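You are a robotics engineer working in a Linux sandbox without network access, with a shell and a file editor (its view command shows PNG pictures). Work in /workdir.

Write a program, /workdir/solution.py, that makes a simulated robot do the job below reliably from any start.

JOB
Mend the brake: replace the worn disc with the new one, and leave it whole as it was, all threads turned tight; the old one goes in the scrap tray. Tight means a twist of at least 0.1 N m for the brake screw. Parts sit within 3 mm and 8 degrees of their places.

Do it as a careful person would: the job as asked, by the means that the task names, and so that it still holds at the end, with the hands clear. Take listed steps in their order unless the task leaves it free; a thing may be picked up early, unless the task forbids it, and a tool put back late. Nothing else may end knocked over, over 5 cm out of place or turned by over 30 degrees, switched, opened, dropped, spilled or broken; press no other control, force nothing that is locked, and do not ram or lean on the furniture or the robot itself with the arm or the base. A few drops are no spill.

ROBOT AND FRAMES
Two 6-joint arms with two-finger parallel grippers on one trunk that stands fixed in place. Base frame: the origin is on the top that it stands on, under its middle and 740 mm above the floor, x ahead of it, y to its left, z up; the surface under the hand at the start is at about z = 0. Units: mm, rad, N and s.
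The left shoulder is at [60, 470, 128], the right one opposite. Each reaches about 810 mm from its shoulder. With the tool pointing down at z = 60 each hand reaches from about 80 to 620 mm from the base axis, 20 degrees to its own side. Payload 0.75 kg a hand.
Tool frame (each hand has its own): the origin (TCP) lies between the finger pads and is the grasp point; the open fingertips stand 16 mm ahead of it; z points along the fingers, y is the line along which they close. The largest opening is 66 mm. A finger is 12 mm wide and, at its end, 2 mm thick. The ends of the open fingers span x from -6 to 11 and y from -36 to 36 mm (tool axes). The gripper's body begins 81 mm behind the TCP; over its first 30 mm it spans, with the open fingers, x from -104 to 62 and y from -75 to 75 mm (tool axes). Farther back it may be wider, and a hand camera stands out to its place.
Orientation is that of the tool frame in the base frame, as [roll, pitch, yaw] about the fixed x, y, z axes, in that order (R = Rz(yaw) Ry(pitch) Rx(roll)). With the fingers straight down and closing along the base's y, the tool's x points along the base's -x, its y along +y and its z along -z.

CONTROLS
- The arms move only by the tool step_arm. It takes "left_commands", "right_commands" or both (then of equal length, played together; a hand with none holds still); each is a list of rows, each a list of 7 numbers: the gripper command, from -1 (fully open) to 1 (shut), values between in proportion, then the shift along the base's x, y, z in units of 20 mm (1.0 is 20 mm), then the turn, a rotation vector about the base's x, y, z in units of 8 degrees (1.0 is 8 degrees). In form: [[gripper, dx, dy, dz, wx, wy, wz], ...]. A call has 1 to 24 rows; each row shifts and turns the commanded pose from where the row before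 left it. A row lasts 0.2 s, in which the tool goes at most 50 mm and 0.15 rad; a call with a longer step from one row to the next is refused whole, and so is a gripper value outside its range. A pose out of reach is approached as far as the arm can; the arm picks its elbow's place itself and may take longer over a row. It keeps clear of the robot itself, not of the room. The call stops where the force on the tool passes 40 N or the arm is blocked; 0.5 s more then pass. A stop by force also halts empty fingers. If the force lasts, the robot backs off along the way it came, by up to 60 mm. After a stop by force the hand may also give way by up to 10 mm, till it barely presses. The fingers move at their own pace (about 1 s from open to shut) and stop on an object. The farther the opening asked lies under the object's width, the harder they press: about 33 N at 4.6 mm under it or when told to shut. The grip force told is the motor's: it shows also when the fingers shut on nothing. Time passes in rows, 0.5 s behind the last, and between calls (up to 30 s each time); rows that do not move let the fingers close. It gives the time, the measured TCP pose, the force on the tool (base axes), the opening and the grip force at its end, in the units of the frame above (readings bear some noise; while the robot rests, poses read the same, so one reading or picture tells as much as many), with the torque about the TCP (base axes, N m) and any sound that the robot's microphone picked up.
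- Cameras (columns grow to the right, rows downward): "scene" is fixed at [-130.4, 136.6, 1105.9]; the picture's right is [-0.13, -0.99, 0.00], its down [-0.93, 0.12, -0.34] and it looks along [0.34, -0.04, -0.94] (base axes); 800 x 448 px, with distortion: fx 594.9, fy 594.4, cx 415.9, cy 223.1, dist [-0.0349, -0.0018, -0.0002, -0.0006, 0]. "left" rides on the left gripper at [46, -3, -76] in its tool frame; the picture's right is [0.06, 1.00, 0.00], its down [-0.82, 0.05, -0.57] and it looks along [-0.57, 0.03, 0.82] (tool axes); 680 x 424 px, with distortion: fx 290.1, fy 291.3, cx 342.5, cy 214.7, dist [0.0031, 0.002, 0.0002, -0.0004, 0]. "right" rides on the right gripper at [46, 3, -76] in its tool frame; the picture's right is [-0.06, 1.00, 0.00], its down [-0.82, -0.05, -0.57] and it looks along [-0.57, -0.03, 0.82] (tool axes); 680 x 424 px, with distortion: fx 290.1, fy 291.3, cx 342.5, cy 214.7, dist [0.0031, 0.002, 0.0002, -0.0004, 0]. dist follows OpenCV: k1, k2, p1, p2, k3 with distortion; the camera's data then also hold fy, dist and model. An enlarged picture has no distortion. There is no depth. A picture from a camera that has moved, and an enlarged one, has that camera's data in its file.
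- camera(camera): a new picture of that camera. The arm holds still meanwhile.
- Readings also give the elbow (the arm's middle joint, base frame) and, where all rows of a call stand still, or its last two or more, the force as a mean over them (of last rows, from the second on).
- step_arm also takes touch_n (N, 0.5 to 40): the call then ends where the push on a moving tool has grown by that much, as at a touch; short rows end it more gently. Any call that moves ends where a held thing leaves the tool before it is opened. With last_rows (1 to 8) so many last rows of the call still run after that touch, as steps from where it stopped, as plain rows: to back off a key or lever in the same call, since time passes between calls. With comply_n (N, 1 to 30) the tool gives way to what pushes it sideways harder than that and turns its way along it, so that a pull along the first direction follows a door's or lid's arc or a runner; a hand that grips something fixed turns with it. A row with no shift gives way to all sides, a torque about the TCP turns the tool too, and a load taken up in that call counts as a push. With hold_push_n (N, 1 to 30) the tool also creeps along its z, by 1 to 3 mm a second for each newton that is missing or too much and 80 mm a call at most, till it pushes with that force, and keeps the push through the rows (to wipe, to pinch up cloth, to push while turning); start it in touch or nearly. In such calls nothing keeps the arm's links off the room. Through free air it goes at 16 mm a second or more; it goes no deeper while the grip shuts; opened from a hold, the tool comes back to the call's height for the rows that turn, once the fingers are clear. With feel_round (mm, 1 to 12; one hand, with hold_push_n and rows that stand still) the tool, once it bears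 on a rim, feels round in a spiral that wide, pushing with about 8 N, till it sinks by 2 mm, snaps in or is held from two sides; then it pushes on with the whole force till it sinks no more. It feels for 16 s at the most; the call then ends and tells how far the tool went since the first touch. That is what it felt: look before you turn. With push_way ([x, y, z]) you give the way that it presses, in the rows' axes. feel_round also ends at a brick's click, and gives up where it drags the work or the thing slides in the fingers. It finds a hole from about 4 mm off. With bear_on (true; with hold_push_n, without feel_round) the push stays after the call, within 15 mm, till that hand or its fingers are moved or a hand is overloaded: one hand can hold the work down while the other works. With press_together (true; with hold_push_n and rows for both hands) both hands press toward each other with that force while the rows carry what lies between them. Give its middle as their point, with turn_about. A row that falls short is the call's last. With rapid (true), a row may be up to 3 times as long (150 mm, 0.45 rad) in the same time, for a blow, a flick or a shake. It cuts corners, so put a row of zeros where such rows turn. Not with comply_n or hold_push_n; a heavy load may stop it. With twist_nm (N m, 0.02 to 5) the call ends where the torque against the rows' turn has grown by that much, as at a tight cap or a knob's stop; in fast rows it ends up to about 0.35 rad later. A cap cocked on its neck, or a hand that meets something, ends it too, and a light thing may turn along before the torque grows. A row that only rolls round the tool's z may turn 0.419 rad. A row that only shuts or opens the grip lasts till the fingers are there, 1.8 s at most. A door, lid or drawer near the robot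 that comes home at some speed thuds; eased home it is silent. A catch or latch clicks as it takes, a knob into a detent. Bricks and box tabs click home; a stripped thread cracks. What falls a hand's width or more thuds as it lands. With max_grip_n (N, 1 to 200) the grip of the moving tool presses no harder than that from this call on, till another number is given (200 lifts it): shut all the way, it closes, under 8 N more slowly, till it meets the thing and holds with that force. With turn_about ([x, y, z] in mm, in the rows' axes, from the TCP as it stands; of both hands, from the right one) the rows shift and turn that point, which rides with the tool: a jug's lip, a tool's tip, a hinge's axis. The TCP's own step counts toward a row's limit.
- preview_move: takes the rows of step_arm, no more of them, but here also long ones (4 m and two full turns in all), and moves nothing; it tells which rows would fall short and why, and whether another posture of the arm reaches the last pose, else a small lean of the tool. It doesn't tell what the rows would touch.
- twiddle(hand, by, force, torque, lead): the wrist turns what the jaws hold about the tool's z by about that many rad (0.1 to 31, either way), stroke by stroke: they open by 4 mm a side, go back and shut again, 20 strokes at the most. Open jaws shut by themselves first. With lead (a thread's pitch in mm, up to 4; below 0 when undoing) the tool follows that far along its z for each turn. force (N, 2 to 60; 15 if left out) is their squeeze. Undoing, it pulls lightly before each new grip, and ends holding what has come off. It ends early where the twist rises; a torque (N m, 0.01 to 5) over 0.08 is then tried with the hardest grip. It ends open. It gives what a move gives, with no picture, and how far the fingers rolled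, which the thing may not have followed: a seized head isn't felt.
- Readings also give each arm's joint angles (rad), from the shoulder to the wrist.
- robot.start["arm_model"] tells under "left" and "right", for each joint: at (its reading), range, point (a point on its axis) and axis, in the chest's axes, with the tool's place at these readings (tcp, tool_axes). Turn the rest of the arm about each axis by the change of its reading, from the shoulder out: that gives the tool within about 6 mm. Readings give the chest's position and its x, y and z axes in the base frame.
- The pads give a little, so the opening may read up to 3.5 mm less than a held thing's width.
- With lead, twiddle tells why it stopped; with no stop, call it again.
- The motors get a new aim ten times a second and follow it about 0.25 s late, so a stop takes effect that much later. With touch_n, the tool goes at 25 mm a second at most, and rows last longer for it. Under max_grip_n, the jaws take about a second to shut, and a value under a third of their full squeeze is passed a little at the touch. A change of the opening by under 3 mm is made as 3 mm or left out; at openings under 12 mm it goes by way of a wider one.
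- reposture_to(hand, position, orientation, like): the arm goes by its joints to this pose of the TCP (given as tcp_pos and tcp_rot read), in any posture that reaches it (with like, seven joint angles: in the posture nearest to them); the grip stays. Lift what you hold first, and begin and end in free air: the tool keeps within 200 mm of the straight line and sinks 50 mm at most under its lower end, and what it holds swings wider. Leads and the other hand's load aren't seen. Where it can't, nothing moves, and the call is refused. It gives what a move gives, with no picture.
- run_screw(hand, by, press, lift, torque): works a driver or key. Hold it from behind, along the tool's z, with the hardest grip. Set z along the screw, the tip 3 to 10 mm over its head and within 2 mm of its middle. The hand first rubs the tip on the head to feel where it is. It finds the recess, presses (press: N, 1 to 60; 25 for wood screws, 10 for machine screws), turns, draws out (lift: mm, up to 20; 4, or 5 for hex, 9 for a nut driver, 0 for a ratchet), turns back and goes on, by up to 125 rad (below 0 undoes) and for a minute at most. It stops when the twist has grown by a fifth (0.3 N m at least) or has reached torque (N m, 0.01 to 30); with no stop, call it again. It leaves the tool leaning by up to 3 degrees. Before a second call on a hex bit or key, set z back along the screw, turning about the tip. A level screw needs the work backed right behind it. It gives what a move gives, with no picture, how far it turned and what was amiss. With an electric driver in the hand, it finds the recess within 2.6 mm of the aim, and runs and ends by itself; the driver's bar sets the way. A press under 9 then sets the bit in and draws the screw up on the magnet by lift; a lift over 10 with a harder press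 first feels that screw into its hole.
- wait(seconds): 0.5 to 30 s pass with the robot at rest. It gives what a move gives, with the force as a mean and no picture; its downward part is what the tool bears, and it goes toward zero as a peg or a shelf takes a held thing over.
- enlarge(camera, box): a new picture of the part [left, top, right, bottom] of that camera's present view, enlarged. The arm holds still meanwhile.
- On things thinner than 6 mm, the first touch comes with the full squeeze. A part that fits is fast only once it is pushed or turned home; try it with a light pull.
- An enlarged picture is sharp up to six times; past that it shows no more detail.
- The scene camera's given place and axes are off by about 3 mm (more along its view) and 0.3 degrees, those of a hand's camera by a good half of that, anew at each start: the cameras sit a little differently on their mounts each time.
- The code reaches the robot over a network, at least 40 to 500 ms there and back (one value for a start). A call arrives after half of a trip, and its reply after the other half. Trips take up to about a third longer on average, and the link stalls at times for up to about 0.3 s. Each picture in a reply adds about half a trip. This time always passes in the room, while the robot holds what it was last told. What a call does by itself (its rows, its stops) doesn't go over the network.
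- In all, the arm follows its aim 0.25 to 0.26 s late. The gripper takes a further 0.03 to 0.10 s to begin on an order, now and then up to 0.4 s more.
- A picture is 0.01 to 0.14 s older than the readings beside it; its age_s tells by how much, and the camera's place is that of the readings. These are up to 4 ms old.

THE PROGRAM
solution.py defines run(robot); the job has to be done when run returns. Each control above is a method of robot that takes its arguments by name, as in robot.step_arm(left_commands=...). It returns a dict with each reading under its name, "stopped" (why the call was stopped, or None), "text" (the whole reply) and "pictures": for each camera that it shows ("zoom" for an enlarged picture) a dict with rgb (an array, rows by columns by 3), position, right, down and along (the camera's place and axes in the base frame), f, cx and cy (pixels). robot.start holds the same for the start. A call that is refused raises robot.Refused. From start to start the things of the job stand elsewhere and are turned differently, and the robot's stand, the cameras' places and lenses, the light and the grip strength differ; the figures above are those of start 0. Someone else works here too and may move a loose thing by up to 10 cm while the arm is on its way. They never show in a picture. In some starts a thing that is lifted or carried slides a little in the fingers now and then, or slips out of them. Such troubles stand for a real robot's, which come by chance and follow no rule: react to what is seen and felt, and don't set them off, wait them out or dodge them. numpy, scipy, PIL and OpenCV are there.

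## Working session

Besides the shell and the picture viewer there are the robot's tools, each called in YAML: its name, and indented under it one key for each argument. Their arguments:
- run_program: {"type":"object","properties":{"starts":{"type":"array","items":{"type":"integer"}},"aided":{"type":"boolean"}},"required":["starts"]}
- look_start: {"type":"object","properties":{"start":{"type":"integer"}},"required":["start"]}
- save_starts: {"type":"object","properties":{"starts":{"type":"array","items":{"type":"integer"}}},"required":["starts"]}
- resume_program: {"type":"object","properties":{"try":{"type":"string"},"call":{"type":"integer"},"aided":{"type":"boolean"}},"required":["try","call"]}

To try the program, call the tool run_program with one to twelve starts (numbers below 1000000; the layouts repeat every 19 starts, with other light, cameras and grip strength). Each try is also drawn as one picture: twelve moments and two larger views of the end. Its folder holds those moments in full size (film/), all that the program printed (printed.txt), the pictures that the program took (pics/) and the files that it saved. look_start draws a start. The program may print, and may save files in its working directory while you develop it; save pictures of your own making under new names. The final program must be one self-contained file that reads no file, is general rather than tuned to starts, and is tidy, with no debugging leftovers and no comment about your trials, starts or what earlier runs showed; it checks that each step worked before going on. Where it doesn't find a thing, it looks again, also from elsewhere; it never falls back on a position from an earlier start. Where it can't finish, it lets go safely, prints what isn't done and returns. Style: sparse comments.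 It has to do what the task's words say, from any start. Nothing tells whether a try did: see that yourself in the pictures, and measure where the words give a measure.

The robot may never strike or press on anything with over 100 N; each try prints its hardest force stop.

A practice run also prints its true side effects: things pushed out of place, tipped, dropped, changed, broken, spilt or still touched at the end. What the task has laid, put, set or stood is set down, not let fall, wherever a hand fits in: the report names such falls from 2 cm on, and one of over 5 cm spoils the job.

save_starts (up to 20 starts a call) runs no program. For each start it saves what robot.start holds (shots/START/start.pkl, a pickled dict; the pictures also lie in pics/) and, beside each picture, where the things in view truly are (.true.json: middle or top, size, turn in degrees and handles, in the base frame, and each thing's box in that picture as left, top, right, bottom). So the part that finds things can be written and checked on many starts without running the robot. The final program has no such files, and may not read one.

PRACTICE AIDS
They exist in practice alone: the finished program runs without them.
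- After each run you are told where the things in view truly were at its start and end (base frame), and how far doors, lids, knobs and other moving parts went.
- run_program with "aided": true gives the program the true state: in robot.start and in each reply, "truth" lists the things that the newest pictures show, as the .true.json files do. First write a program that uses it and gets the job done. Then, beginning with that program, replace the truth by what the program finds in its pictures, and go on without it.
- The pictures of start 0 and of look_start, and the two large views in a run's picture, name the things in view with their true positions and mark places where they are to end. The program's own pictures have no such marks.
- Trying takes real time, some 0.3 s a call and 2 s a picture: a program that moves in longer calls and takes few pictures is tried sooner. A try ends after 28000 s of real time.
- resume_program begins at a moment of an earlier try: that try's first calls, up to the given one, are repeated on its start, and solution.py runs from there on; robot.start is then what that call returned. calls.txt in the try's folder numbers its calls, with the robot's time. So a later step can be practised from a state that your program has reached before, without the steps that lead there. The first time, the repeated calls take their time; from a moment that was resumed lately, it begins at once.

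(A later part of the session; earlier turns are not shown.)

```bash
cd /workdir; cat dev/screws.py
```

```text
# ---------------------------------------------------------------- the driver

ACROSS, ALONG = 119.0, 114.5  # where the two grips lie on the handle


def crosswise(depth, back=0.0, side=0.0):
    """A hand across the driver's waist, its fingertips depth past the axis, in the driver's frame."""
    R = rot((0, -back, 0)) @ np.c_[UP, (0, 1, 0), (-1, 0, 0)]
    return flat(0, 0, 0, side) @ pose((-depth, 0, ACROSS) - R @ (PAD, 0, TIP), R)


def room_beside(side):
    """The opening and depth with which the lower finger of a leaning hand clears the board and its rails."""
    sin, cos = np.sin(abs(side)), np.cos(side)
    opening = 35 - 5 * sin
    outer = opening / 2 + 1.65
    board = (14.5 - outer * sin) / cos
    rail = 11 * cos - 20.5 * sin + (20.5 * cos + 11 * sin - outer) / 0.45
    return opening, min(10.0, board, rail)


def lengthwise(turn):
    """A hand that holds the driver from behind, its fingertips against the collar."""
    return flat(0, 0, 0, turn) @ pose((-PAD, 0, ALONG + TIP), np.diag([1.0, -1.0, -1.0]))


def from_behind(arm):
    return arm.hold[2, 2] < -0.7


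def askew(arm):
    """Whether a driver held from behind has worked its way toward the pads' edge, or tilted."""
    return abs(apply(arm.hold, ALONG * UP)[0] - PAD) > 6 or lean(arm.hold) > 9


def swayed(D, widest):
    return [spun(D, (0, 0, 150), turn) for turn in np.radians(sorted(range(-widest, widest + 1, 3), key=abs))]


class Passing(Bench):
    """One hand picks the driver up across its waist; the other takes it over from behind, to turn it."""

    def see_driver(self, arm, D, reach=0, slide=0, holder=None, views=None):
        """The driver's pose near D. Its bands look alike from behind, so fits start all along it."""
        views, pivot, fits = views or [arm.picture()], self.driver.pivot, []
        fingers = [Solid("finger", [apply(inv(holder.hold), f.points)], 0) for f in finger_bulk(holder.width)] if holder else []
        for reach, widest, rolls in ((reach, 9 * (reach > 15), [0]), (reach + 8, 9, [0, -22, 22, 45]), (reach + 20, 18, [0, 45])):
            near = locate(views[0], DRIVER + fingers, swayed(D, widest), self.driver.spread, (), reach, pivot)[0] if reach else D
            fits += [fit_pose(views, DRIVER, rolled(backed(near, z), roll), (3, 3, 4, 2, 2, 6), [(near, fingers)], (12, 6, 3, 2), pivot)
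                     for z in np.arange(-slide, slide + 1, 3) for roll in np.radians(rolls)]
            T, share, count = best_fit(fits)
            if share > 0.8:
                break
        log("  driver %.2f %d" % (share, count), len(fits), apply(inv(arm.true) @ T, [(0, 0, 0), (0, 0, ALONG)]).ravel(), "roll %.0f" % np.degrees(heading(inv(D) @ T)), "w", arm.width, arm.reply["clock"])  # DEV
        if share < 0.55 or count < 20:
            raise Failed("the driver is not where it should be")
        if holder:
            holder.hold = rolled(holder.hold, heading(inv(D) @ T))
        return T

    def check_hold(self, arm, slide=0, views=None):
        """See how the driver sits in the hand. From behind, the opening tells best how far it stands out."""
        views = views or [arm.picture()]
        D = self.see_driver(arm, arm.true @ arm.hold, 0, slide, None, views)
        if from_behind(arm):
            out = (inv(arm.true) @ D)[2, 3] - ALONG - TIP
            D = backed(D, np.clip(out, -0.5, 1 + 1.2 * max(0, arm.width - 22.4)) - out)
            D = fit_pose(views, DRIVER, D, (3, 3, 0.03, 2, 2, 1), (), (10, 5, 3, 2), self.driver.pivot)[0]
            log("    held", apply(inv(arm.true) @ D, [(0, 0, 0), (0, 0, ALONG)]).ravel(), "roll %.0f" % np.degrees(wrap(heading(inv(arm.true) @ D), np.pi / 2)))  # DEV
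        arm.hold = inv(arm.true) @ D
        return D

    def grip_driver(self, arm, D, H, opening, holder=None):
        """Close a hand across the driver from 70 mm off, looking on the way."""
        up = D[:3, 0]
        D = holder.true @ holder.hold if holder else D
        for back, reach, within in ((30, 25, 2.0), (5, 8, 1.0), (0, None, 1.0)):
            D = D if reach is None else self.see_driver(arm, D, reach, 0, holder)
            T = facing(D, up) @ H
            arm.opening = opening
            if back:
                arm.move(backed(T, back + 2), 20)
            arm.settle(backed(T, back), within, 1.5 * within, 2.5, 6 if back else 3)
        log("  gripping", *arm.miss(T), arm.force)  # DEV
        if np.linalg.norm(arm.miss(T)[0]) > 5:
            raise Failed("the driver was missed")
        if opening > 42:
            holder.limit_grip(6)
        arm.grip(0)
        if opening > 42:
            holder.limit_grip(200)
        if not 19 < arm.width < (27.5 if holder else 31):
            raise Failed("the driver was missed")
        arm.load, arm.hold = self.driver, inv(arm.true) @ D
        return facing(D, up)

    def pick_driver(self):
        D = facing(self.driver.T, UP)
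        choices = [(abs(side) + 1.5 * back + 4 * (0.07 - spare) + np.linalg.norm(arm.rest[:3, 3] - D[:3, 3]) / 1000
                    - bool(self.rack and self.rack[0] is arm), arm, back, side)
                   for arm in self.arms for back in np.radians([0, 15, 30]) for side in np.radians(np.arange(-54, 55, 2))
                   for spare in (0.07, 0.02)
                   if all(arm.reach(backed(D @ crosswise(room_beside(side)[1], back, side), by), spare) is not None for by in (0, 70))]
        if not choices:
            raise Failed("the driver is out of reach")
        _, arm, back, side = min(choices, key=lambda c: c[0])
        opening, depth = room_beside(side)
        H = crosswise(depth, back, side)
        log("pick", arm.side, np.degrees([back, side]), opening, depth)  # DEV
        arm.opening, arm.focus = OPEN, FINGERTIPS
        self.go(arm, backed(D @ H, 70))
        D = self.grip_driver(arm, D, H, opening)
        self.rack = self.rack or (arm, D, back, side, arm.offset)
        arm.move(raised(arm.true, 40), 15)
        self.check_hold(arm)
        return arm

    def meeting(self, giver):
        """Where the driver is passed, with its x toward one arm and its handle toward the other; and that other's grip."""
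        side = np.sign(giver.rest[1, 3])
        x, z = unit(np.array([[0, side, 1.0], [0, -side, 1.0]]))
        P = pose(np.array([235, 0, 260]) - 140 * z, np.c_[x, np.cross(z, x), z])
        return P, max((lengthwise(turn) for turn in (np.pi / 2, -np.pi / 2)), key=lambda K: (P @ K)[0, 0])

    def pass_on(self, giver):
        taker = self.other(giver)
        P, K = self.meeting(giver)
        self.go(giver, P @ inv(facing(giver.hold, -UP)))
        D, toward, views = self.check_hold(giver), -giver.true[:3, 2], []
        taker.opening, taker.focus = 50, FINGERTIPS
        taker.travel(facing(D, toward) @ K @ pose((22, 0, -130)), 250)
        for back, reach, within in ((85, 25, 2.0), (30, 8, 1.2), (3, 0, 1.0), (0, 0, 0.7), (-1, 0, 0.7), (-2, 0, 0.7)):
            views = [taker.picture()] + views[:1] * (back < 30)
            D = self.see_driver(taker, D, reach, 9, giver, views)
            T = backed(facing(D, toward) @ K, back)
            if back > 0:
                taker.move(backed(T, 3), 20)
            taker.settle(T, within, 1.5 * within, 1.5 * within, 6)
            taker.opening = 42
            if back <= 0 and np.linalg.norm(taker.miss(T)[0]) < 3:
                log("  taking", *taker.miss(T), "roll %.0f" % np.degrees(wrap(heading(inv(taker.true) @ D), np.pi / 2)))  # DEV
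                if 19 < taker.grip(0) < 26.5 - back:
                    break
                taker.grip(42)
        else:
            raise Failed("the driver was not taken over")
        taker.load, taker.hold, giver.load = self.driver, inv(taker.true) @ D, None
        giver.grip(48)
        giver.move(backed(giver.true, 55), 20)
        giver.travel(giver.rest, 200)
        self.check_hold(taker, 6)
        return taker

    def pass_back(self, holder):
        """A driver that has worked toward the pads' edge is pushed back between them by the closing fingers."""
        arm = self.other(holder)
        _, _, back, side, _ = self.rack
        (P, K), H = self.meeting(arm), crosswise(room_beside(side)[1], back)
        holder.focus = FINGERTIPS
        self.go(holder, P @ K)
        D = facing(self.check_hold(holder), (holder.true @ inv(K))[:3, 0])
        off = apply(inv(D) @ holder.true, (PAD, 0, TIP))[1]
        H = pose((0, off / 2, 0)) @ H
        arm.opening, arm.focus = 48 + abs(off), FINGERTIPS
        arm.travel(backed(D @ H, 70), 220)
        self.grip_driver(arm, D, H, 38 + abs(off), holder)
        holder.load = None
        holder.grip(44)
        holder.move(backed(holder.true, 115), 25)
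        holder.travel(holder.rest, 250)
        self.check_hold(arm)
        return arm

    def fetch_driver(self):
        """Gives the arm that holds the driver ready for turning."""
        arm = self.holder(self.driver) or self.pick_driver()
        if from_behind(arm) and askew(arm):
            arm = self.pass_back(arm)
        return arm if from_behind(arm) else self.pass_on(arm)

    def return_driver(self):
        if not self.rack:
            return
        arm = self.holder(self.driver) or self.pick_driver()
        arm = self.pass_back(arm) if from_behind(arm) else arm
        picker, D, back, side, offset = self.rack
        opening, depth = room_beside(side)
        T = D @ inv(facing(arm.hold, inv(crosswise(depth, back, side))[:3, 0]))
        arm.offset = offset if arm is picker else arm.offset
        self.go(arm, raised(T, 25))
        arm.settle(raised(T, 12), 1.5, 3, 1.5, 6)
        arm.follow([raised(T, z) for z in (8, 4, 0, -3)])
        log("  laid", *arm.miss(T), arm.force)  # DEV
        arm.load, self.driver.T = None, D
        arm.grip(opening)
        arm.move(backed(arm.true, 45), 15)
        self.driver.T = self.see_driver(arm, D, 10)
        if self.driver.off(D, self.driver.middle) > 25:
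            raise Failed("the driver did not stay in its place")
        self.rack = None
        self.park(arm)


# ---------------------------------------------------------------- the screws

ROLL = 2.9  # the wrist's travel either way in a stroke
IN, OUT = 1, -1
PRESS = 15.0
TIGHT = 0.28  # N m at the wrist: what the job asks, the wrist's own friction and a margin
GUARD = 0.35  # N m that end a fast stroke
GAIN, FULL = 0.75, 0.93  # how far a stroke moves a screw: as a rule, and at the most


class Screw:
    """How far a screw stands over its seat: as reckoned, at the least and at the most."""

    def __init__(self, end):
        self.end, self.misses = end, 0
        self.place(0, 0, 0)

    def place(self, rise, least, most):
        self.rise, self.least, self.most = np.clip([rise, least, most], 0, THREAD)
        self.home = None  # the way in which it has been turned to the end

    def turned(self, way, gain):
        self.place(self.rise - way * gain, self.least - FULL * (way == IN), self.most + FULL * (way == OUT))

    def finish(self, way):
        self.place(*[THREAD * (way == OUT)] * 3)
        self.home = way


class Screwing(Passing):
    def head(self, screw):
        return apply(self.motor.T, (screw.end * PITCH, 0, HEAD_TOP + screw.rise))

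    def watch_tip(self, arm, reach, slide=0):
        """See the driver in the hand and the motor behind it."""
        marks = np.vstack([apply(self.motor.T, oblong(55, 45, 76)), apply(arm.true @ arm.hold, (0, 0, 30))])
        close = arm.picture(marks, 1.1 + reach / 60)
        D = self.check_hold(arm, slide, [close, arm.picture()] if slide else [close])
        arm.focus = arm.hold[:3, 3]
        self.align(arm, close, reach, [(D, DRIVER)])

    def tip_from(self, arm, point):
        return apply(arm.true, arm.focus) - point

    def set_on(self, head, roll):
        """Bring the bit over a screw's head, with the wrist at a roll."""
        for _ in range(2):
            arm = self.fetch_driver()
            arm.focus = arm.hold[:3, 3]
            if np.linalg.norm(self.tip_from(arm, head)) < 22:
                arm.wind(roll)
            else:
                self.go(arm, arm.stance(head + 26 * UP, arm.focus, roll), 122)
                self.watch_tip(arm, 25, 3)
                arm.move(arm.stance(head + 10 * UP, arm.focus, roll))
            self.watch_tip(arm, 0)
            if not askew(arm):
                break
        height = np.clip(self.tip_from(arm, head)[2], 5.5, 8)
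        arm.settle(arm.stance(head + height * UP, arm.focus, arm.roll), 0.9, 2.5, 2.0, 6)
        return arm

    def stroke(self, screw, start, way, gain, turn):
        """Lower the bit by the shoulder alone, bring the wrist's axis over it, press, turn and draw out.

        Gives what turn gives, or None where the bit was off the screw."""
        head = self.head(screw)
        arm = self.set_on(head, start)
        log("hover tip", self.tip_from(arm, head), "lean %.1f" % lean(arm.true), arm.reply["clock"], "screw", screw.end, np.array([screw.least, screw.rise, screw.most]), true_screw(head))  # DEV
        J, free, height = arm.leverage[:3], arm.q + arm.bias, self.tip_from(arm, head)[2]
        lift, push = np.eye(6)[1] / J[2, 1], J.T @ arm.true[:3, 2] / STIFFNESS
        shift = np.r_[np.linalg.solve(J[:, :3], arm.true[:3, :2] @ arm.focus[:2]), 0, 0, 0]
        touch = free - np.sign(lift) * FRICTION_BAND - (height + 2.5) * lift + 3 * push
        arm.play([arm.command(q) for q in ((free + touch) / 2, touch, touch)])
        log("   touch", self.tip_from(arm, head), arm.force)  # DEV
        (x, y, z), outcome = self.tip_from(arm, head), None
        if np.hypot(x, y) < 3 and -7.5 < z < 4.5:
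            firm = touch + np.where(lift, PRESS - np.clip(arm.force[2], 2, 20), PRESS - 5) * push
            arm.play([arm.command(firm + shift + FRICTION_BAND * np.clip(shift / 0.004, -1, 1) * (lift == 0))])
            outcome = turn(arm)
            outcome = outcome if self.tip_from(arm, head)[2] > z - 5 else None
            screw.turned(way, gain * (outcome is not None))
            log("TURNED", way, gain, "tip", self.tip_from(arm, head), "F", arm.force, "tw %.2f" % arm.twist, "roll %.2f" % arm.roll, "w", arm.width, outcome, arm.stopped and arm.stopped[:70], arm.reply["clock"])  # DEV
        clear = 12 if outcome is None or arm.stopped else max(2.5, self.tip_from(arm, head)[2] + 5)
        slack = arm.spin * np.sign(arm.twist) * (0.06 + min(0.15, abs(arm.twist) / 4))
        up = np.r_[free[:5], arm.q[5] + slack] + np.sign(lift) * FRICTION_BAND + (clear + 2 - height) * lift
        for _ in range(4):
            arm.play([arm.command(up)] * 2)
            if self.tip_from(arm, head)[2] > clear:
                break
            up += 3 * lift
        if arm.astray:
            arm.reposture(np.r_[up[:5], arm.q[5]])
        screw.misses = (screw.misses + 1) * (outcome is None)
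        if screw.misses % 6 == 5:
            raise Failed("the bit does not stay on a screw")
        return outcome

    def whirl(self, screw, start, gain, *ways):
        """A fast stroke. False where it met resistance."""
        return self.stroke(screw, start, ways[-1], gain, lambda arm: all(arm.wind(way * ROLL, 0.29, twist_nm=GUARD) for way in ways))

    def snug(self, screw, twist):
        """A stroke in steps. True where the screw holds against a twist."""
        def turn(arm):
            return any(arm.wind(roll) and -arm.twist > twist for roll in np.linspace(-ROLL, ROLL, 20)[1:])

        return self.stroke(screw, -ROLL, IN, GAIN, turn)

    def measure(self, screw):
        """See from aside how far a screw's head stands over its seat."""
        arm, M, head = self.fetch_driver(), self.motor.T, self.head(screw)
        away, arm.focus = unit((arm.points[0] - head) * (1, 1, 0)), arm.hold[:3, 3]
        self.go(arm, arm.stance(head + 26 * UP + 150 * away, arm.focus, np.sign(arm.roll) * np.pi / 2, 0.05), 122)
        view = self.align(arm, arm.picture(apply(M, oblong(50, 36, 90)), 1.45), 21, [(arm.true @ arm.hold, DRIVER)])
        T, share, count = best_fit(fit_pose([view], HEAD, M @ flat(screw.end * PITCH, 0, z), (0.2, 0.2, 2, 0.3, 0.3, 0.1), [(M, COVER[:3])],
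                                            (6, 3, 2), (0, 0, HEAD_TOP)) for z in np.arange(0, 4.6, 0.75))
        log("RISE %.2f" % T[2, 3], "%.2f" % share, count, "reckoned %.2f" % screw.rise, true_screw(head), arm.reply["clock"])  # DEV
        screw.place(T[2, 3], T[2, 3] - 1.2, T[2, 3] + 1.7)
        return screw.rise

    def undo(self, screw):
        """A loose screw catches its thread again as the bit goes in, and comes free only after a good turn inward.
        So every stroke that may begin on a loose screw begins with such a turn."""
        for _ in range(5):
            while screw.most < THREAD - 0.2:
                self.whirl(screw, ROLL, GAIN, OUT)
            if self.measure(screw) > 1.8:
                strokes = round((THREAD + 0.8 - screw.rise) / 0.5)
                for _ in range(strokes + 5):
                    strokes -= bool(self.whirl(screw, 0.35, 0.5, IN, OUT))
                    if not strokes:
                        return screw.finish(OUT)
        raise Failed("a screw does not come undone")

    def run_in(self, screw, till):
        """Fast strokes, as long as the screw is sure to stand higher than till."""
        while screw.least > till:
            if self.whirl(screw, -ROLL, GAIN, IN) is False:
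                break

    def tighten(self, screw):
        for twist in np.linspace(TIGHT, 0.2, 4):
            self.run_in(screw, FULL)
            held = any(self.snug(screw, twist) for _ in range(3))
            if self.measure(screw) < 1.5 and held:
                return screw.finish(IN)
            if screw.rise > 2.2 and held:
                self.undo(screw)
        raise Failed("a screw does not get tight")
```

```bash
cd /workdir; cat dev/parts.py dev/job.py
```

```text
# ---------------------------------------------------------------- the parts

PLAY = 12.0  # how much wider than a part the fingers open
SHAFT_TOP = 104.0


class Fitting(Screwing):
    def seats(self, part):
        M = self.motor.T
        return [M @ flat(0, 0, 80, k * np.pi / 2) for k in range(4)] if part.body is DISC else [M]

    def seat(self, part, seated):
        for piece in (part, self.plate, self.housing) if part is self.cover else (part,):
            piece.seated = seated
        disc = LINING if self.worn.seated or self.new.seated else HUB
        self.motor.body = FRAME + disc + PLATE * self.plate.seated + (HOUSING if self.housing.seated else STUDS)

    def where(self, part):
        return self.seats(part)[0] if part.seated else part.T

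    def blocks(self, moving):
        M, S, D = self.motor.T, self.tray.T, self.driver.T
        found = [block(M, 0, 900, 900), block(np.eye(4), 75, r=52), block(np.eye(4), 600, r=32),
                 block(M, 14, 60, 50), block(M, 76, 46, 31), block(M, 112, r=5),
                 *(block(M, 92, r=5.5, x=x) for x in (PITCH, -PITCH)),
                 *(block(S, 30, 2, 55, x=x) for x in (63, -63)), *(block(S, 30, 65, 2, y=y) for y in (53, -53)),
                 block(facing(D, UP) @ pose((0, 0, 102), np.c_[UP, (0, -1, 0), (1, 0, 0)]), 15 if self.holder(self.driver) else 40, 88, r=16)]
        for part in (*self.layers, self.worn, self.new):
            if part is not moving:
                T = self.where(part)
                found.append(block(T, apply(T, part.corners)[:, 2].max(), part.length - part.radius, r=part.radius))
        return found

    def strain(self, arm, T, part, blocks):
        """How hard it is for a hand to stand at T and over it: for its reach, and for the room around it."""
        spare = next((s for s in (0.06, 0.04, 0.02) if all(arm.reach(raised(T, z), s) is not None for z in (0, 40))), None)
        if spare is None:
            return np.inf
        fingers = gaps(apply(raised(T, 6), finger_points(part.span + PLAY, (0, 5, 10, 16, 24, 34, 46))), blocks).min()
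        body = apply(T, BODY_POINTS)
        room = min(2.5 * fingers, gaps(body, blocks).min(), body[:, 2].min() - 9)
        return np.inf if room < 4 else (0.06 - spare) * 25 + max(0, 14 - room) / 7 + max(0, body[:, 0].max() - 290) / 40

    def plan(self, part, goals):
        """The easiest way to bring a part to one of the goals: its cost, the arm, the grip and the goal."""
        blocks, start, best = self.blocks(part), self.where(part), (np.inf, None, None, None)
        holder = self.holder(part)
        ways = [(0, holder, inv(holder.hold))] if holder else [(cost, arm, H) for cost, H in part.grips for arm in self.arms if not arm.load]
        for cost, arm, H in ways:
            if cost < best[0] and not holder:
                cost += self.strain(arm, start @ H, part, blocks)
            for G in goals:
                if cost < best[0]:
                    best = min(best, (cost + self.strain(arm, G @ H, part, blocks), arm, H, G), key=lambda way: way[0])
        log("plan", part.name, "%.2f" % best[0], *((best[1].side, "lean %.0f" % lean(best[2]), "cam", (start @ best[2])[:3, 0], apply(best[3], part.pivot)) if best[1] else ()))  # DEV
        return best

    def clearings(self, arm, part):
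        """Poses for a part on bare ground within an arm's easy reach, the best places first."""
        side, start = np.sign(arm.rest[1, 3]), self.where(part)
        blocks = self.blocks(part)[1:] + [block(self.tray.T, 30, 65, 55)]
        arm.opening = arm.opening if arm.load else OPEN
        self.go(arm, hand_pose((260, side * 210, 340), 0), 200)
        view = arm.picture()
        if arm.load:
            view.blind |= cv2.dilate(silhouette(view, arm.true @ arm.hold, part.body), np.ones((15, 15)))
        X = np.stack(np.meshgrid(np.arange(60, 340, 2.0), side * np.arange(-40, 440, 2.0), 4.0, indexing="ij"), -1)[:, :, 0]
        uv = view.pixels(X.reshape(-1, 3))
        tone = view.sample(view.tone, uv.reshape(*X.shape[:2], 2))
        edge = np.hypot(*(cv2.Sobel(tone, cv2.CV_32F, k, 1 - k) / 8 for k in (0, 1))).max(2)
        bare = (edge < 4) & view.inside(uv).reshape(edge.shape) & (gaps(X, blocks) > 5)
        room = 2 * cv2.distanceTransform(np.pad(bare, 1).astype(np.uint8), cv2.DIST_L2, 5)[1:-1, 1:-1]
        cv2.imwrite("edge%d.png" % len(LOG), np.hstack([tone[..., ::-1], np.dstack([edge * 25] * 3), np.dstack([room * 4] * 3)]).clip(0, 255).astype(np.uint8))  # DEV
        spare, out = room - part.radius - 8, X[..., 0] + 0.24 * side * X[..., 1] - 215
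        cost = np.abs(out) / 40 - np.minimum(spare, 20) / 8 + np.linalg.norm(X - apply(start, part.pivot), axis=2) / 300
        cost[spare <= 0] = np.inf
        while np.isfinite(cost.min()):
            at = X[np.unravel_index(cost.argmin(), cost.shape)]
            cost[np.linalg.norm(X - at, axis=2) < 30] = np.inf
            poses = [flat(*at[:2], 4 - part.foot, heading(start) + a) for a in np.radians(sorted(range(-180, 180, 15), key=abs))]
            ends = [(apply(T, np.outer((1, -1), (part.length, 0, 0))) - X[0, 0]) / (2, 2 * side, 1) for T in poses]
            yield [T for T, at in zip(poses, ends) if view.sample(room, at[:, 1::-1]).min() > 8]

    def see_part(self, arm, part, reach):
        """Bring a hand and a part into one frame: by the motor if the part sits on it."""
        if part.seated:
            return self.sight(arm, reach)
        view = arm.picture(apply(part.T, part.corners), 1.45 + reach / 25)
        T = part.fit(view, [part.T], reach + 5, turns=(0, -10, 10) if reach > 15 else (0,), doubt=1.0 if reach > 15 else 0.4)
        if T is None:
            raise Failed(f"the {part.name} is not where it was")
        part.T = T

    def see_load(self, arm, view=None):
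        part, guess = arm.load, arm.true @ arm.hold
        view = view or arm.picture(apply(guess, part.corners), 1.3)
        T = part.fit(view, [guess], 0, doubt=0.4, least=0.8)
        if T is None:
            hinge = pose(part.pivot)
            swings = [guess @ hinge @ pose(R=rot(a * inv(arm.hold)[:3, 1])) @ inv(hinge) for a in (0, -0.2, 0.2)]
            T = part.fit(view, swings, 8, turns=(0, -10, 10))
        if T is None:
            raise Failed(f"the {part.name} is not seen in the hand")
        arm.hold = inv(arm.true) @ T
        arm.focus = apply(arm.hold, part.foot * UP)
        return T

    def take(self, part, goals):
        """Pick a part up so that it can be brought to one of the goals. Gives the arm and that goal."""
        for _ in range(3):
            cost, arm, H, G = self.plan(part, goals)
            if arm is None:
                raise Failed(f"the {part.name} is out of reach")
            if arm.load:
                return arm, G
            before = self.where(part)
            arm.opening, arm.focus = OPEN, apply(inv(H), part.pivot)
            self.go(arm, arm.first([raised(backed(before @ H, 60 - up), up) for up in (0, 30, 60)], 0.02))
            self.see_part(arm, part, 25)
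            start = self.where(part)
            if lean(inv(before) @ start) < 5 and self.strain(arm, start @ H, part, self.blocks(part)) < cost + 1:
                break
        arm.opening = part.span + PLAY
        arm.move(raised(start @ H, 20), 20)
        self.see_part(arm, part, 0)
        start = self.where(part)
        T = raised(start @ H, -2.5 * (part.seated and part in (self.cover, self.plate)))
        arm.settle(raised(T, 18), 1.2, 3.0, 1.5, 4)
        arm.follow([raised(T, z) for z in (14, 10, 6)])
        arm.settle(arm.above(T, 4), 1.0, 2.0, 2.0, 5)
        arm.sink(-arm.miss(T)[0][2])
        log("take", part.name, *arm.miss(T), arm.force, arm.reply["clock"])  # DEV
        if np.linalg.norm(arm.miss(T)[0]) > 4.5 or abs(arm.grip(0) - part.span) > 5:
            raise Failed(f"the {part.name} was missed")
        log("   gripped", arm.width, *arm.miss(T), arm.force)  # DEV
        T = arm.true
        arm.follow([raised(T, z) for z in (3, 6, 9, 12)])
        log("   lifted", *arm.miss(T), arm.force)  # DEV
        if part.seated and arm.miss(T)[0][2] > -7 and arm.force[2] < -11:
            arm.move(T)
            raise Stuck(f"the {part.name} does not come off")
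        arm.load, arm.hold = part, inv(T) @ start
        self.refuge = start if G[2, 3] + part.foot > 50 else G
        arm.follow([raised(T, z) for z in (15, 19, 24, 32, 40)])
        self.seat(part, False)
        part.T = self.see_load(arm)
        return arm, G

    def let_go(self, arm):
        part, arm.load = arm.load, None
        part.T, T = arm.true @ arm.hold, arm.true
        arm.grip(part.span + PLAY)
        arm.follow([raised(T, z) for z in (5, 12, 22, 40)])

    def set_down(self, arm, G):
        """Lower the load till the ground bears it."""
        part, T = arm.load, G @ inv(arm.hold)
        self.go(arm, raised(T, 24))
        arm.settle(raised(T, 12), 2, 3, 2, 3)
        for step in (4.5, 6.5):
            arm.lower(raised(T, -25), step)
        log("   down", arm.miss(T)[0], arm.force)  # DEV
        if arm.miss(T)[0][2] < -14:
            raise Failed(f"something lies where the {part.name} is to go")
        self.let_go(arm)
        self.see_part(arm, part, 8)

    def put_aside(self, part):
        arm = self.holder(part) or self.plan(part, [self.where(part)])[1]
        for goals in islice(self.clearings(arm, part), 6) if arm else ():
            if self.plan(part, goals)[1]:
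                return self.set_down(*self.take(part, goals))
        raise Failed(f"the {part.name} can't be put aside")

    def disc_shows(self):
        """The worn disc is dark around a light core; the plate that lies over it looks alike all over."""
        M, arm = self.motor.T, self.plan(self.worn, [self.where(self.worn)])[1] or self.arms[0]
        arm.opening = OPEN
        self.overlook(arm, 0.0)
        view = self.sight(arm, 25, [(M, PLATE)])
        ring, core = (np.median(view.sample(view.rgb, view.pixels(apply(M, circle(r, 84))))) for r in (18.5, 11.5))
        log("disc shows", ring, core)  # DEV
        return ring < 0.7 * core or ring < 40

    def scrap(self, part):
        arm, G = self.take(part, [self.tray.T @ flat(0, 0, 8, a) for a in np.radians(range(0, 360, 20))])
        self.go(arm, raised(G @ inv(arm.hold), 110))
        view, before = arm.picture(), self.tray.T
        T = self.tray.fit(view, [before], 30, [(self.see_load(arm, view), part.body)], (0, -8, 8))
        if T is None:
            self.park(arm)
            self.find(self.tray)
        else:
            self.tray.T = self.tray.settled(T, view.T[:3, 3])
        self.refuge = pose((self.tray.T - before)[:3, 3] * (1, 1, 0)) @ G
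        self.set_down(arm, self.refuge)

    def scrapped(self, part):
        x, y, z = apply(inv(self.tray.T), part.middle)
        return not part.seated and not self.holder(part) and abs(x) < 48 and abs(y) < 38 and z < 20

    def watch_load(self, arm, reach):
        """See the part in the hand and the motor behind it."""
        part = arm.load
        marks = np.vstack([apply(self.motor.T, oblong(55, 45, 60)), apply(arm.true @ arm.hold, part.corners)])
        view = arm.picture(marks, 1.05 + reach / 80)
        self.align(arm, view, reach, [(self.see_load(arm, view), part.body)])

    def thread(self, arm, G, entry, tight):
        """Lower the load past a height at which it may catch. A tight fit is pushed harder, and rolled to and fro."""
        def over(z):
            return raised(G @ inv(arm.hold), z)

        def through():
            return arm.miss(over(entry - 3.2))[0][2] > 0

        for _ in range(4):
            hold = arm.hold
            for across in (0.7, 0.4):
                self.watch_load(arm, 0)
                arm.settle(arm.above(over(entry), 3), across, 1.2, 2 * across, 8)
            log("hover", *arm.miss(over(0)), arm.reply["clock"], arm.bias * 1000)  # DEV
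            arm.lower(over(entry - 3.5), 6.0 if tight else 3.8)
            for turn in np.radians([3, 3, -3, -3, -3, -3, 3, 3]):
                if tight and not through():
                    arm.play([rolled(arm.aim, turn)] * 2)
                    log("   rolled", *arm.miss(over(0)), arm.force)  # DEV
            self.watch_load(arm, 0)
            log("   sunk", *arm.miss(over(0)), arm.force)  # DEV
            if through():
                return
            if lean(inv(hold) @ arm.hold) > 6:
                break
            arm.sink(-6)
        raise Failed(f"the {arm.load.name} does not go on")

    def misfit(self, arm, part, G):
        """How far the rim of a part lies from where it should on the motor."""
        self.overlook(arm, arm.roll)
        view = self.sight(arm, 12, [(G, part.body)])
        for _ in range(2):
            T = part.fit(view, [G], 0, turns=(0, -4, 4), doubt=0.3)
            if T is None:
                return np.inf
            self.align(arm, view, 0, [(T, part.body)])
        log("   left", apply(inv(G) @ T, part.pivot) - part.pivot, np.degrees(rotvec(inv(G) @ T)), [(t["name"][:5], t["centre"], t["yaw"], t["tilt"]) for t in TRUTH[0].get("truth", []) if t["name"] in ("joint motor", "new disc", "pressure plate", "green magnet housing", "brake screw") and "centre" in t])  # DEV
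        rim = part.pivot + np.outer((1, -1), (min(PITCH, part.length), 0, 0))
        return np.linalg.norm((apply(T, rim) - apply(G, rim)) * (1, 1, 0.5), axis=1).max()

    def mount(self, part):
        """Put a part on the motor. Gives its misfit."""
        if self.plan(part, self.seats(part))[0] > 3.5 and not part.seated:
            self.put_aside(part)
        arm, G = self.take(part, self.seats(part))
        tall, T = SHAFT_TOP - G[2, 3] - part.foot, G @ inv(arm.hold)
        beside = [pose(T[:3, :2] @ (30, y) * (1, 1, 0) + (x, 0, tall + 30)) @ T for y in (-65, 65, -40, 40, 0) for x in (0, 20, 40, 60)]
        self.go(arm, arm.first([P for P in beside if np.hypot(*P[:2, 3]) > 130] + [raised(T, tall + 30)], 0.03))
        self.watch_load(arm, 25)
        arm.move(raised(G @ inv(arm.hold), tall + 24), 25)
        arm.settle(raised(G @ inv(arm.hold), tall + 12), 1.5, 3, 2, 3)
        self.thread(arm, G, tall, False)
        if tall - 5 > part.snug + 8:
            arm.follow([raised(G @ inv(arm.hold), z) for z in np.linspace(tall - 8, part.snug + 6, 3)])
        self.thread(arm, G, part.snug, True)
        arm.lower(raised(G @ inv(arm.hold), -1.0), 4.0)
        d, a = arm.miss(G @ inv(arm.hold))
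        log("   seated", d, a, arm.force)  # DEV
        if abs(d[2]) > 2.5:
            raise Failed(f"the {part.name} does not reach its seat")
        self.let_go(arm)
        misfit = self.misfit(arm, part, G)
        if misfit > 4.5:
            raise Failed(f"the {part.name} did not stay on its seat")
        self.seat(part, True)
        return misfit


# ---------------------------------------------------------------- the job


class Job(Fitting):
    def __init__(self, robot):
        super().__init__(robot)
        self.screws = [Screw(1), Screw(-1)]
        self.steps = [("finding the things", self.survey, []),
                      ("undoing the screws", self.loosen, [self.driver]),
                      ("laying the driver down", self.clear_hands, [self.driver, self.new]),
                      ("taking the cover off", self.open, self.layers),
                      ("putting the worn disc in the scrap tray", self.discard, [self.worn, self.tray]),
                      ("fitting the new disc", lambda: self.mount(self.new), [self.new]),
                      ("putting the cover back", self.close, self.layers),
                      ("tightening the screws", self.fasten, [self.driver]),
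                      ("putting the driver back", self.return_driver, [self.driver])]

    def loosen(self):
        for screw in self.screws:
            if screw.home != OUT:
                self.undo(screw)

    def clear_hands(self):
        """A new disc that lies awkwardly is moved first, while the driver is not in the way."""
        if self.holder(self.driver) and 1.5 < self.plan(self.new, [self.new.T])[0] < np.inf:
            self.put_aside(self.new)
        self.return_driver()

    def open(self):
        if self.cover in self.layers:
            if self.cover.seated or self.holder(self.cover):
                self.put_aside(self.cover)
            if self.disc_shows():
                return
            self.layers[:], self.housing.T = [self.housing, self.plate], self.cover.T
            self.seat(self.plate, True)
        if self.plate.seated or self.holder(self.plate):
            self.put_aside(self.plate)

    def discard(self):
        if self.worn.seated or not self.scrapped(self.worn):
            self.scrap(self.worn)
        if not self.scrapped(self.worn):
            raise Failed("the worn disc is not in the tray")

    def close(self):
        """The housing lies loose on the plate, and is set right by itself if its screws are off the posts."""
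        misfit = np.inf
        for part in self.layers[::-1]:
            if not part.seated:
                misfit = self.mount(part)
        self.layers[:] = [self.housing, self.plate]
        for _ in range(2):
            if misfit > 1.0:
                misfit = self.mount(self.housing)

    def fasten(self):
        """The first screw is only started, so that the cover can still shift for the second."""
        self.run_in(self.screws[0], 1.5)
        for screw in self.screws[::-1]:
            if screw.home != IN:
                self.tighten(screw)

    def withdraw(self):
        """Get the hands out of whatever they were at, set a held part down and park."""
        for arm in sorted(self.arms, key=lambda arm: arm.load is not None):
            with suppress(Failed, self.robot.Refused):
                if isinstance(arm.load, Part):
                    self.set_down(arm, self.refuge)
                elif not arm.load and np.linalg.norm(arm.tip - tip_of(arm.rest)) > 40:
                    arm.grip(min(OPEN, max(arm.opening, arm.width + 10)))
                    arm.move(arm.first([backed(arm.true, by) for by in (115, 50, 20, 0)]), 20)
            with suppress(Failed, self.robot.Refused):
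                self.park(arm)

    def look_again(self, things):
        with suppress(Failed, self.robot.Refused):
            self.find_motor()
            self.find(*(thing for thing in things if not thing.seated and not self.holder(thing)))

    def work(self):
        """Go through the steps; gives those that are left undone."""
        at, failures = FIRST[0], [0] * len(self.steps)
        while at < len(self.steps):
            name, step, things = self.steps[at]
            try:
                step()
                at += 1
                save("step%d" % at, self)  # DEV
            except (Failed, self.robot.Refused) as trouble:
                print(f"{name}: {trouble}")
                log("TROUBLE", name, trouble, max(a.reply["clock"] for a in self.arms)); traceback.print_exc(file=LOGF)  # DEV
                if STOP[0] or max(a.reply["clock"] for a in self.arms) > 1700 or sum(failures) > 4: raise  # DEV
                failures[at] += 1
                if failures[at] > 3:
                    break
                if step == self.open and self.cover.seated and (isinstance(trouble, Stuck) or failures[at] == 2):
                    at = 1
                    for screw in self.screws:
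                        screw.place(THREAD, 0, THREAD)
                self.withdraw()
                if things:
                    self.look_again(things)
        return [name for name, _, _ in self.steps[at:]]

    def give_up(self):
        self.withdraw()
        with suppress(Failed, self.robot.Refused):
            self.return_driver()
        for arm in self.arms:
            with suppress(Failed, self.robot.Refused):
                if arm.load:
                    self.abandon(arm)
        self.withdraw()

    def abandon(self, arm):
        """Lower whatever is still held till it touches, and open."""
        T = leaning(np.array([230, 0.6 * arm.rest[1, 3], 0]), np.pi, np.radians(40 * (arm.hold[2, 3] > 60)), 0)
        T = raised(T, 30 - apply(T @ arm.hold, arm.load.corners)[:, 2].min())
        self.go(arm, T)
        for z in range(5, 50, 5):
            if arm.force[2] < 10:
                arm.follow([raised(T, -z)])
        arm.load = None
        arm.grip(OPEN)


def run(robot):
    robot = Spy(robot)  # DEV
    job = Job(robot)
    left = job.work()
    if left:
        job.give_up()
    print("Not done: " + "; ".join(left) if left else "The brake is mended.")
```

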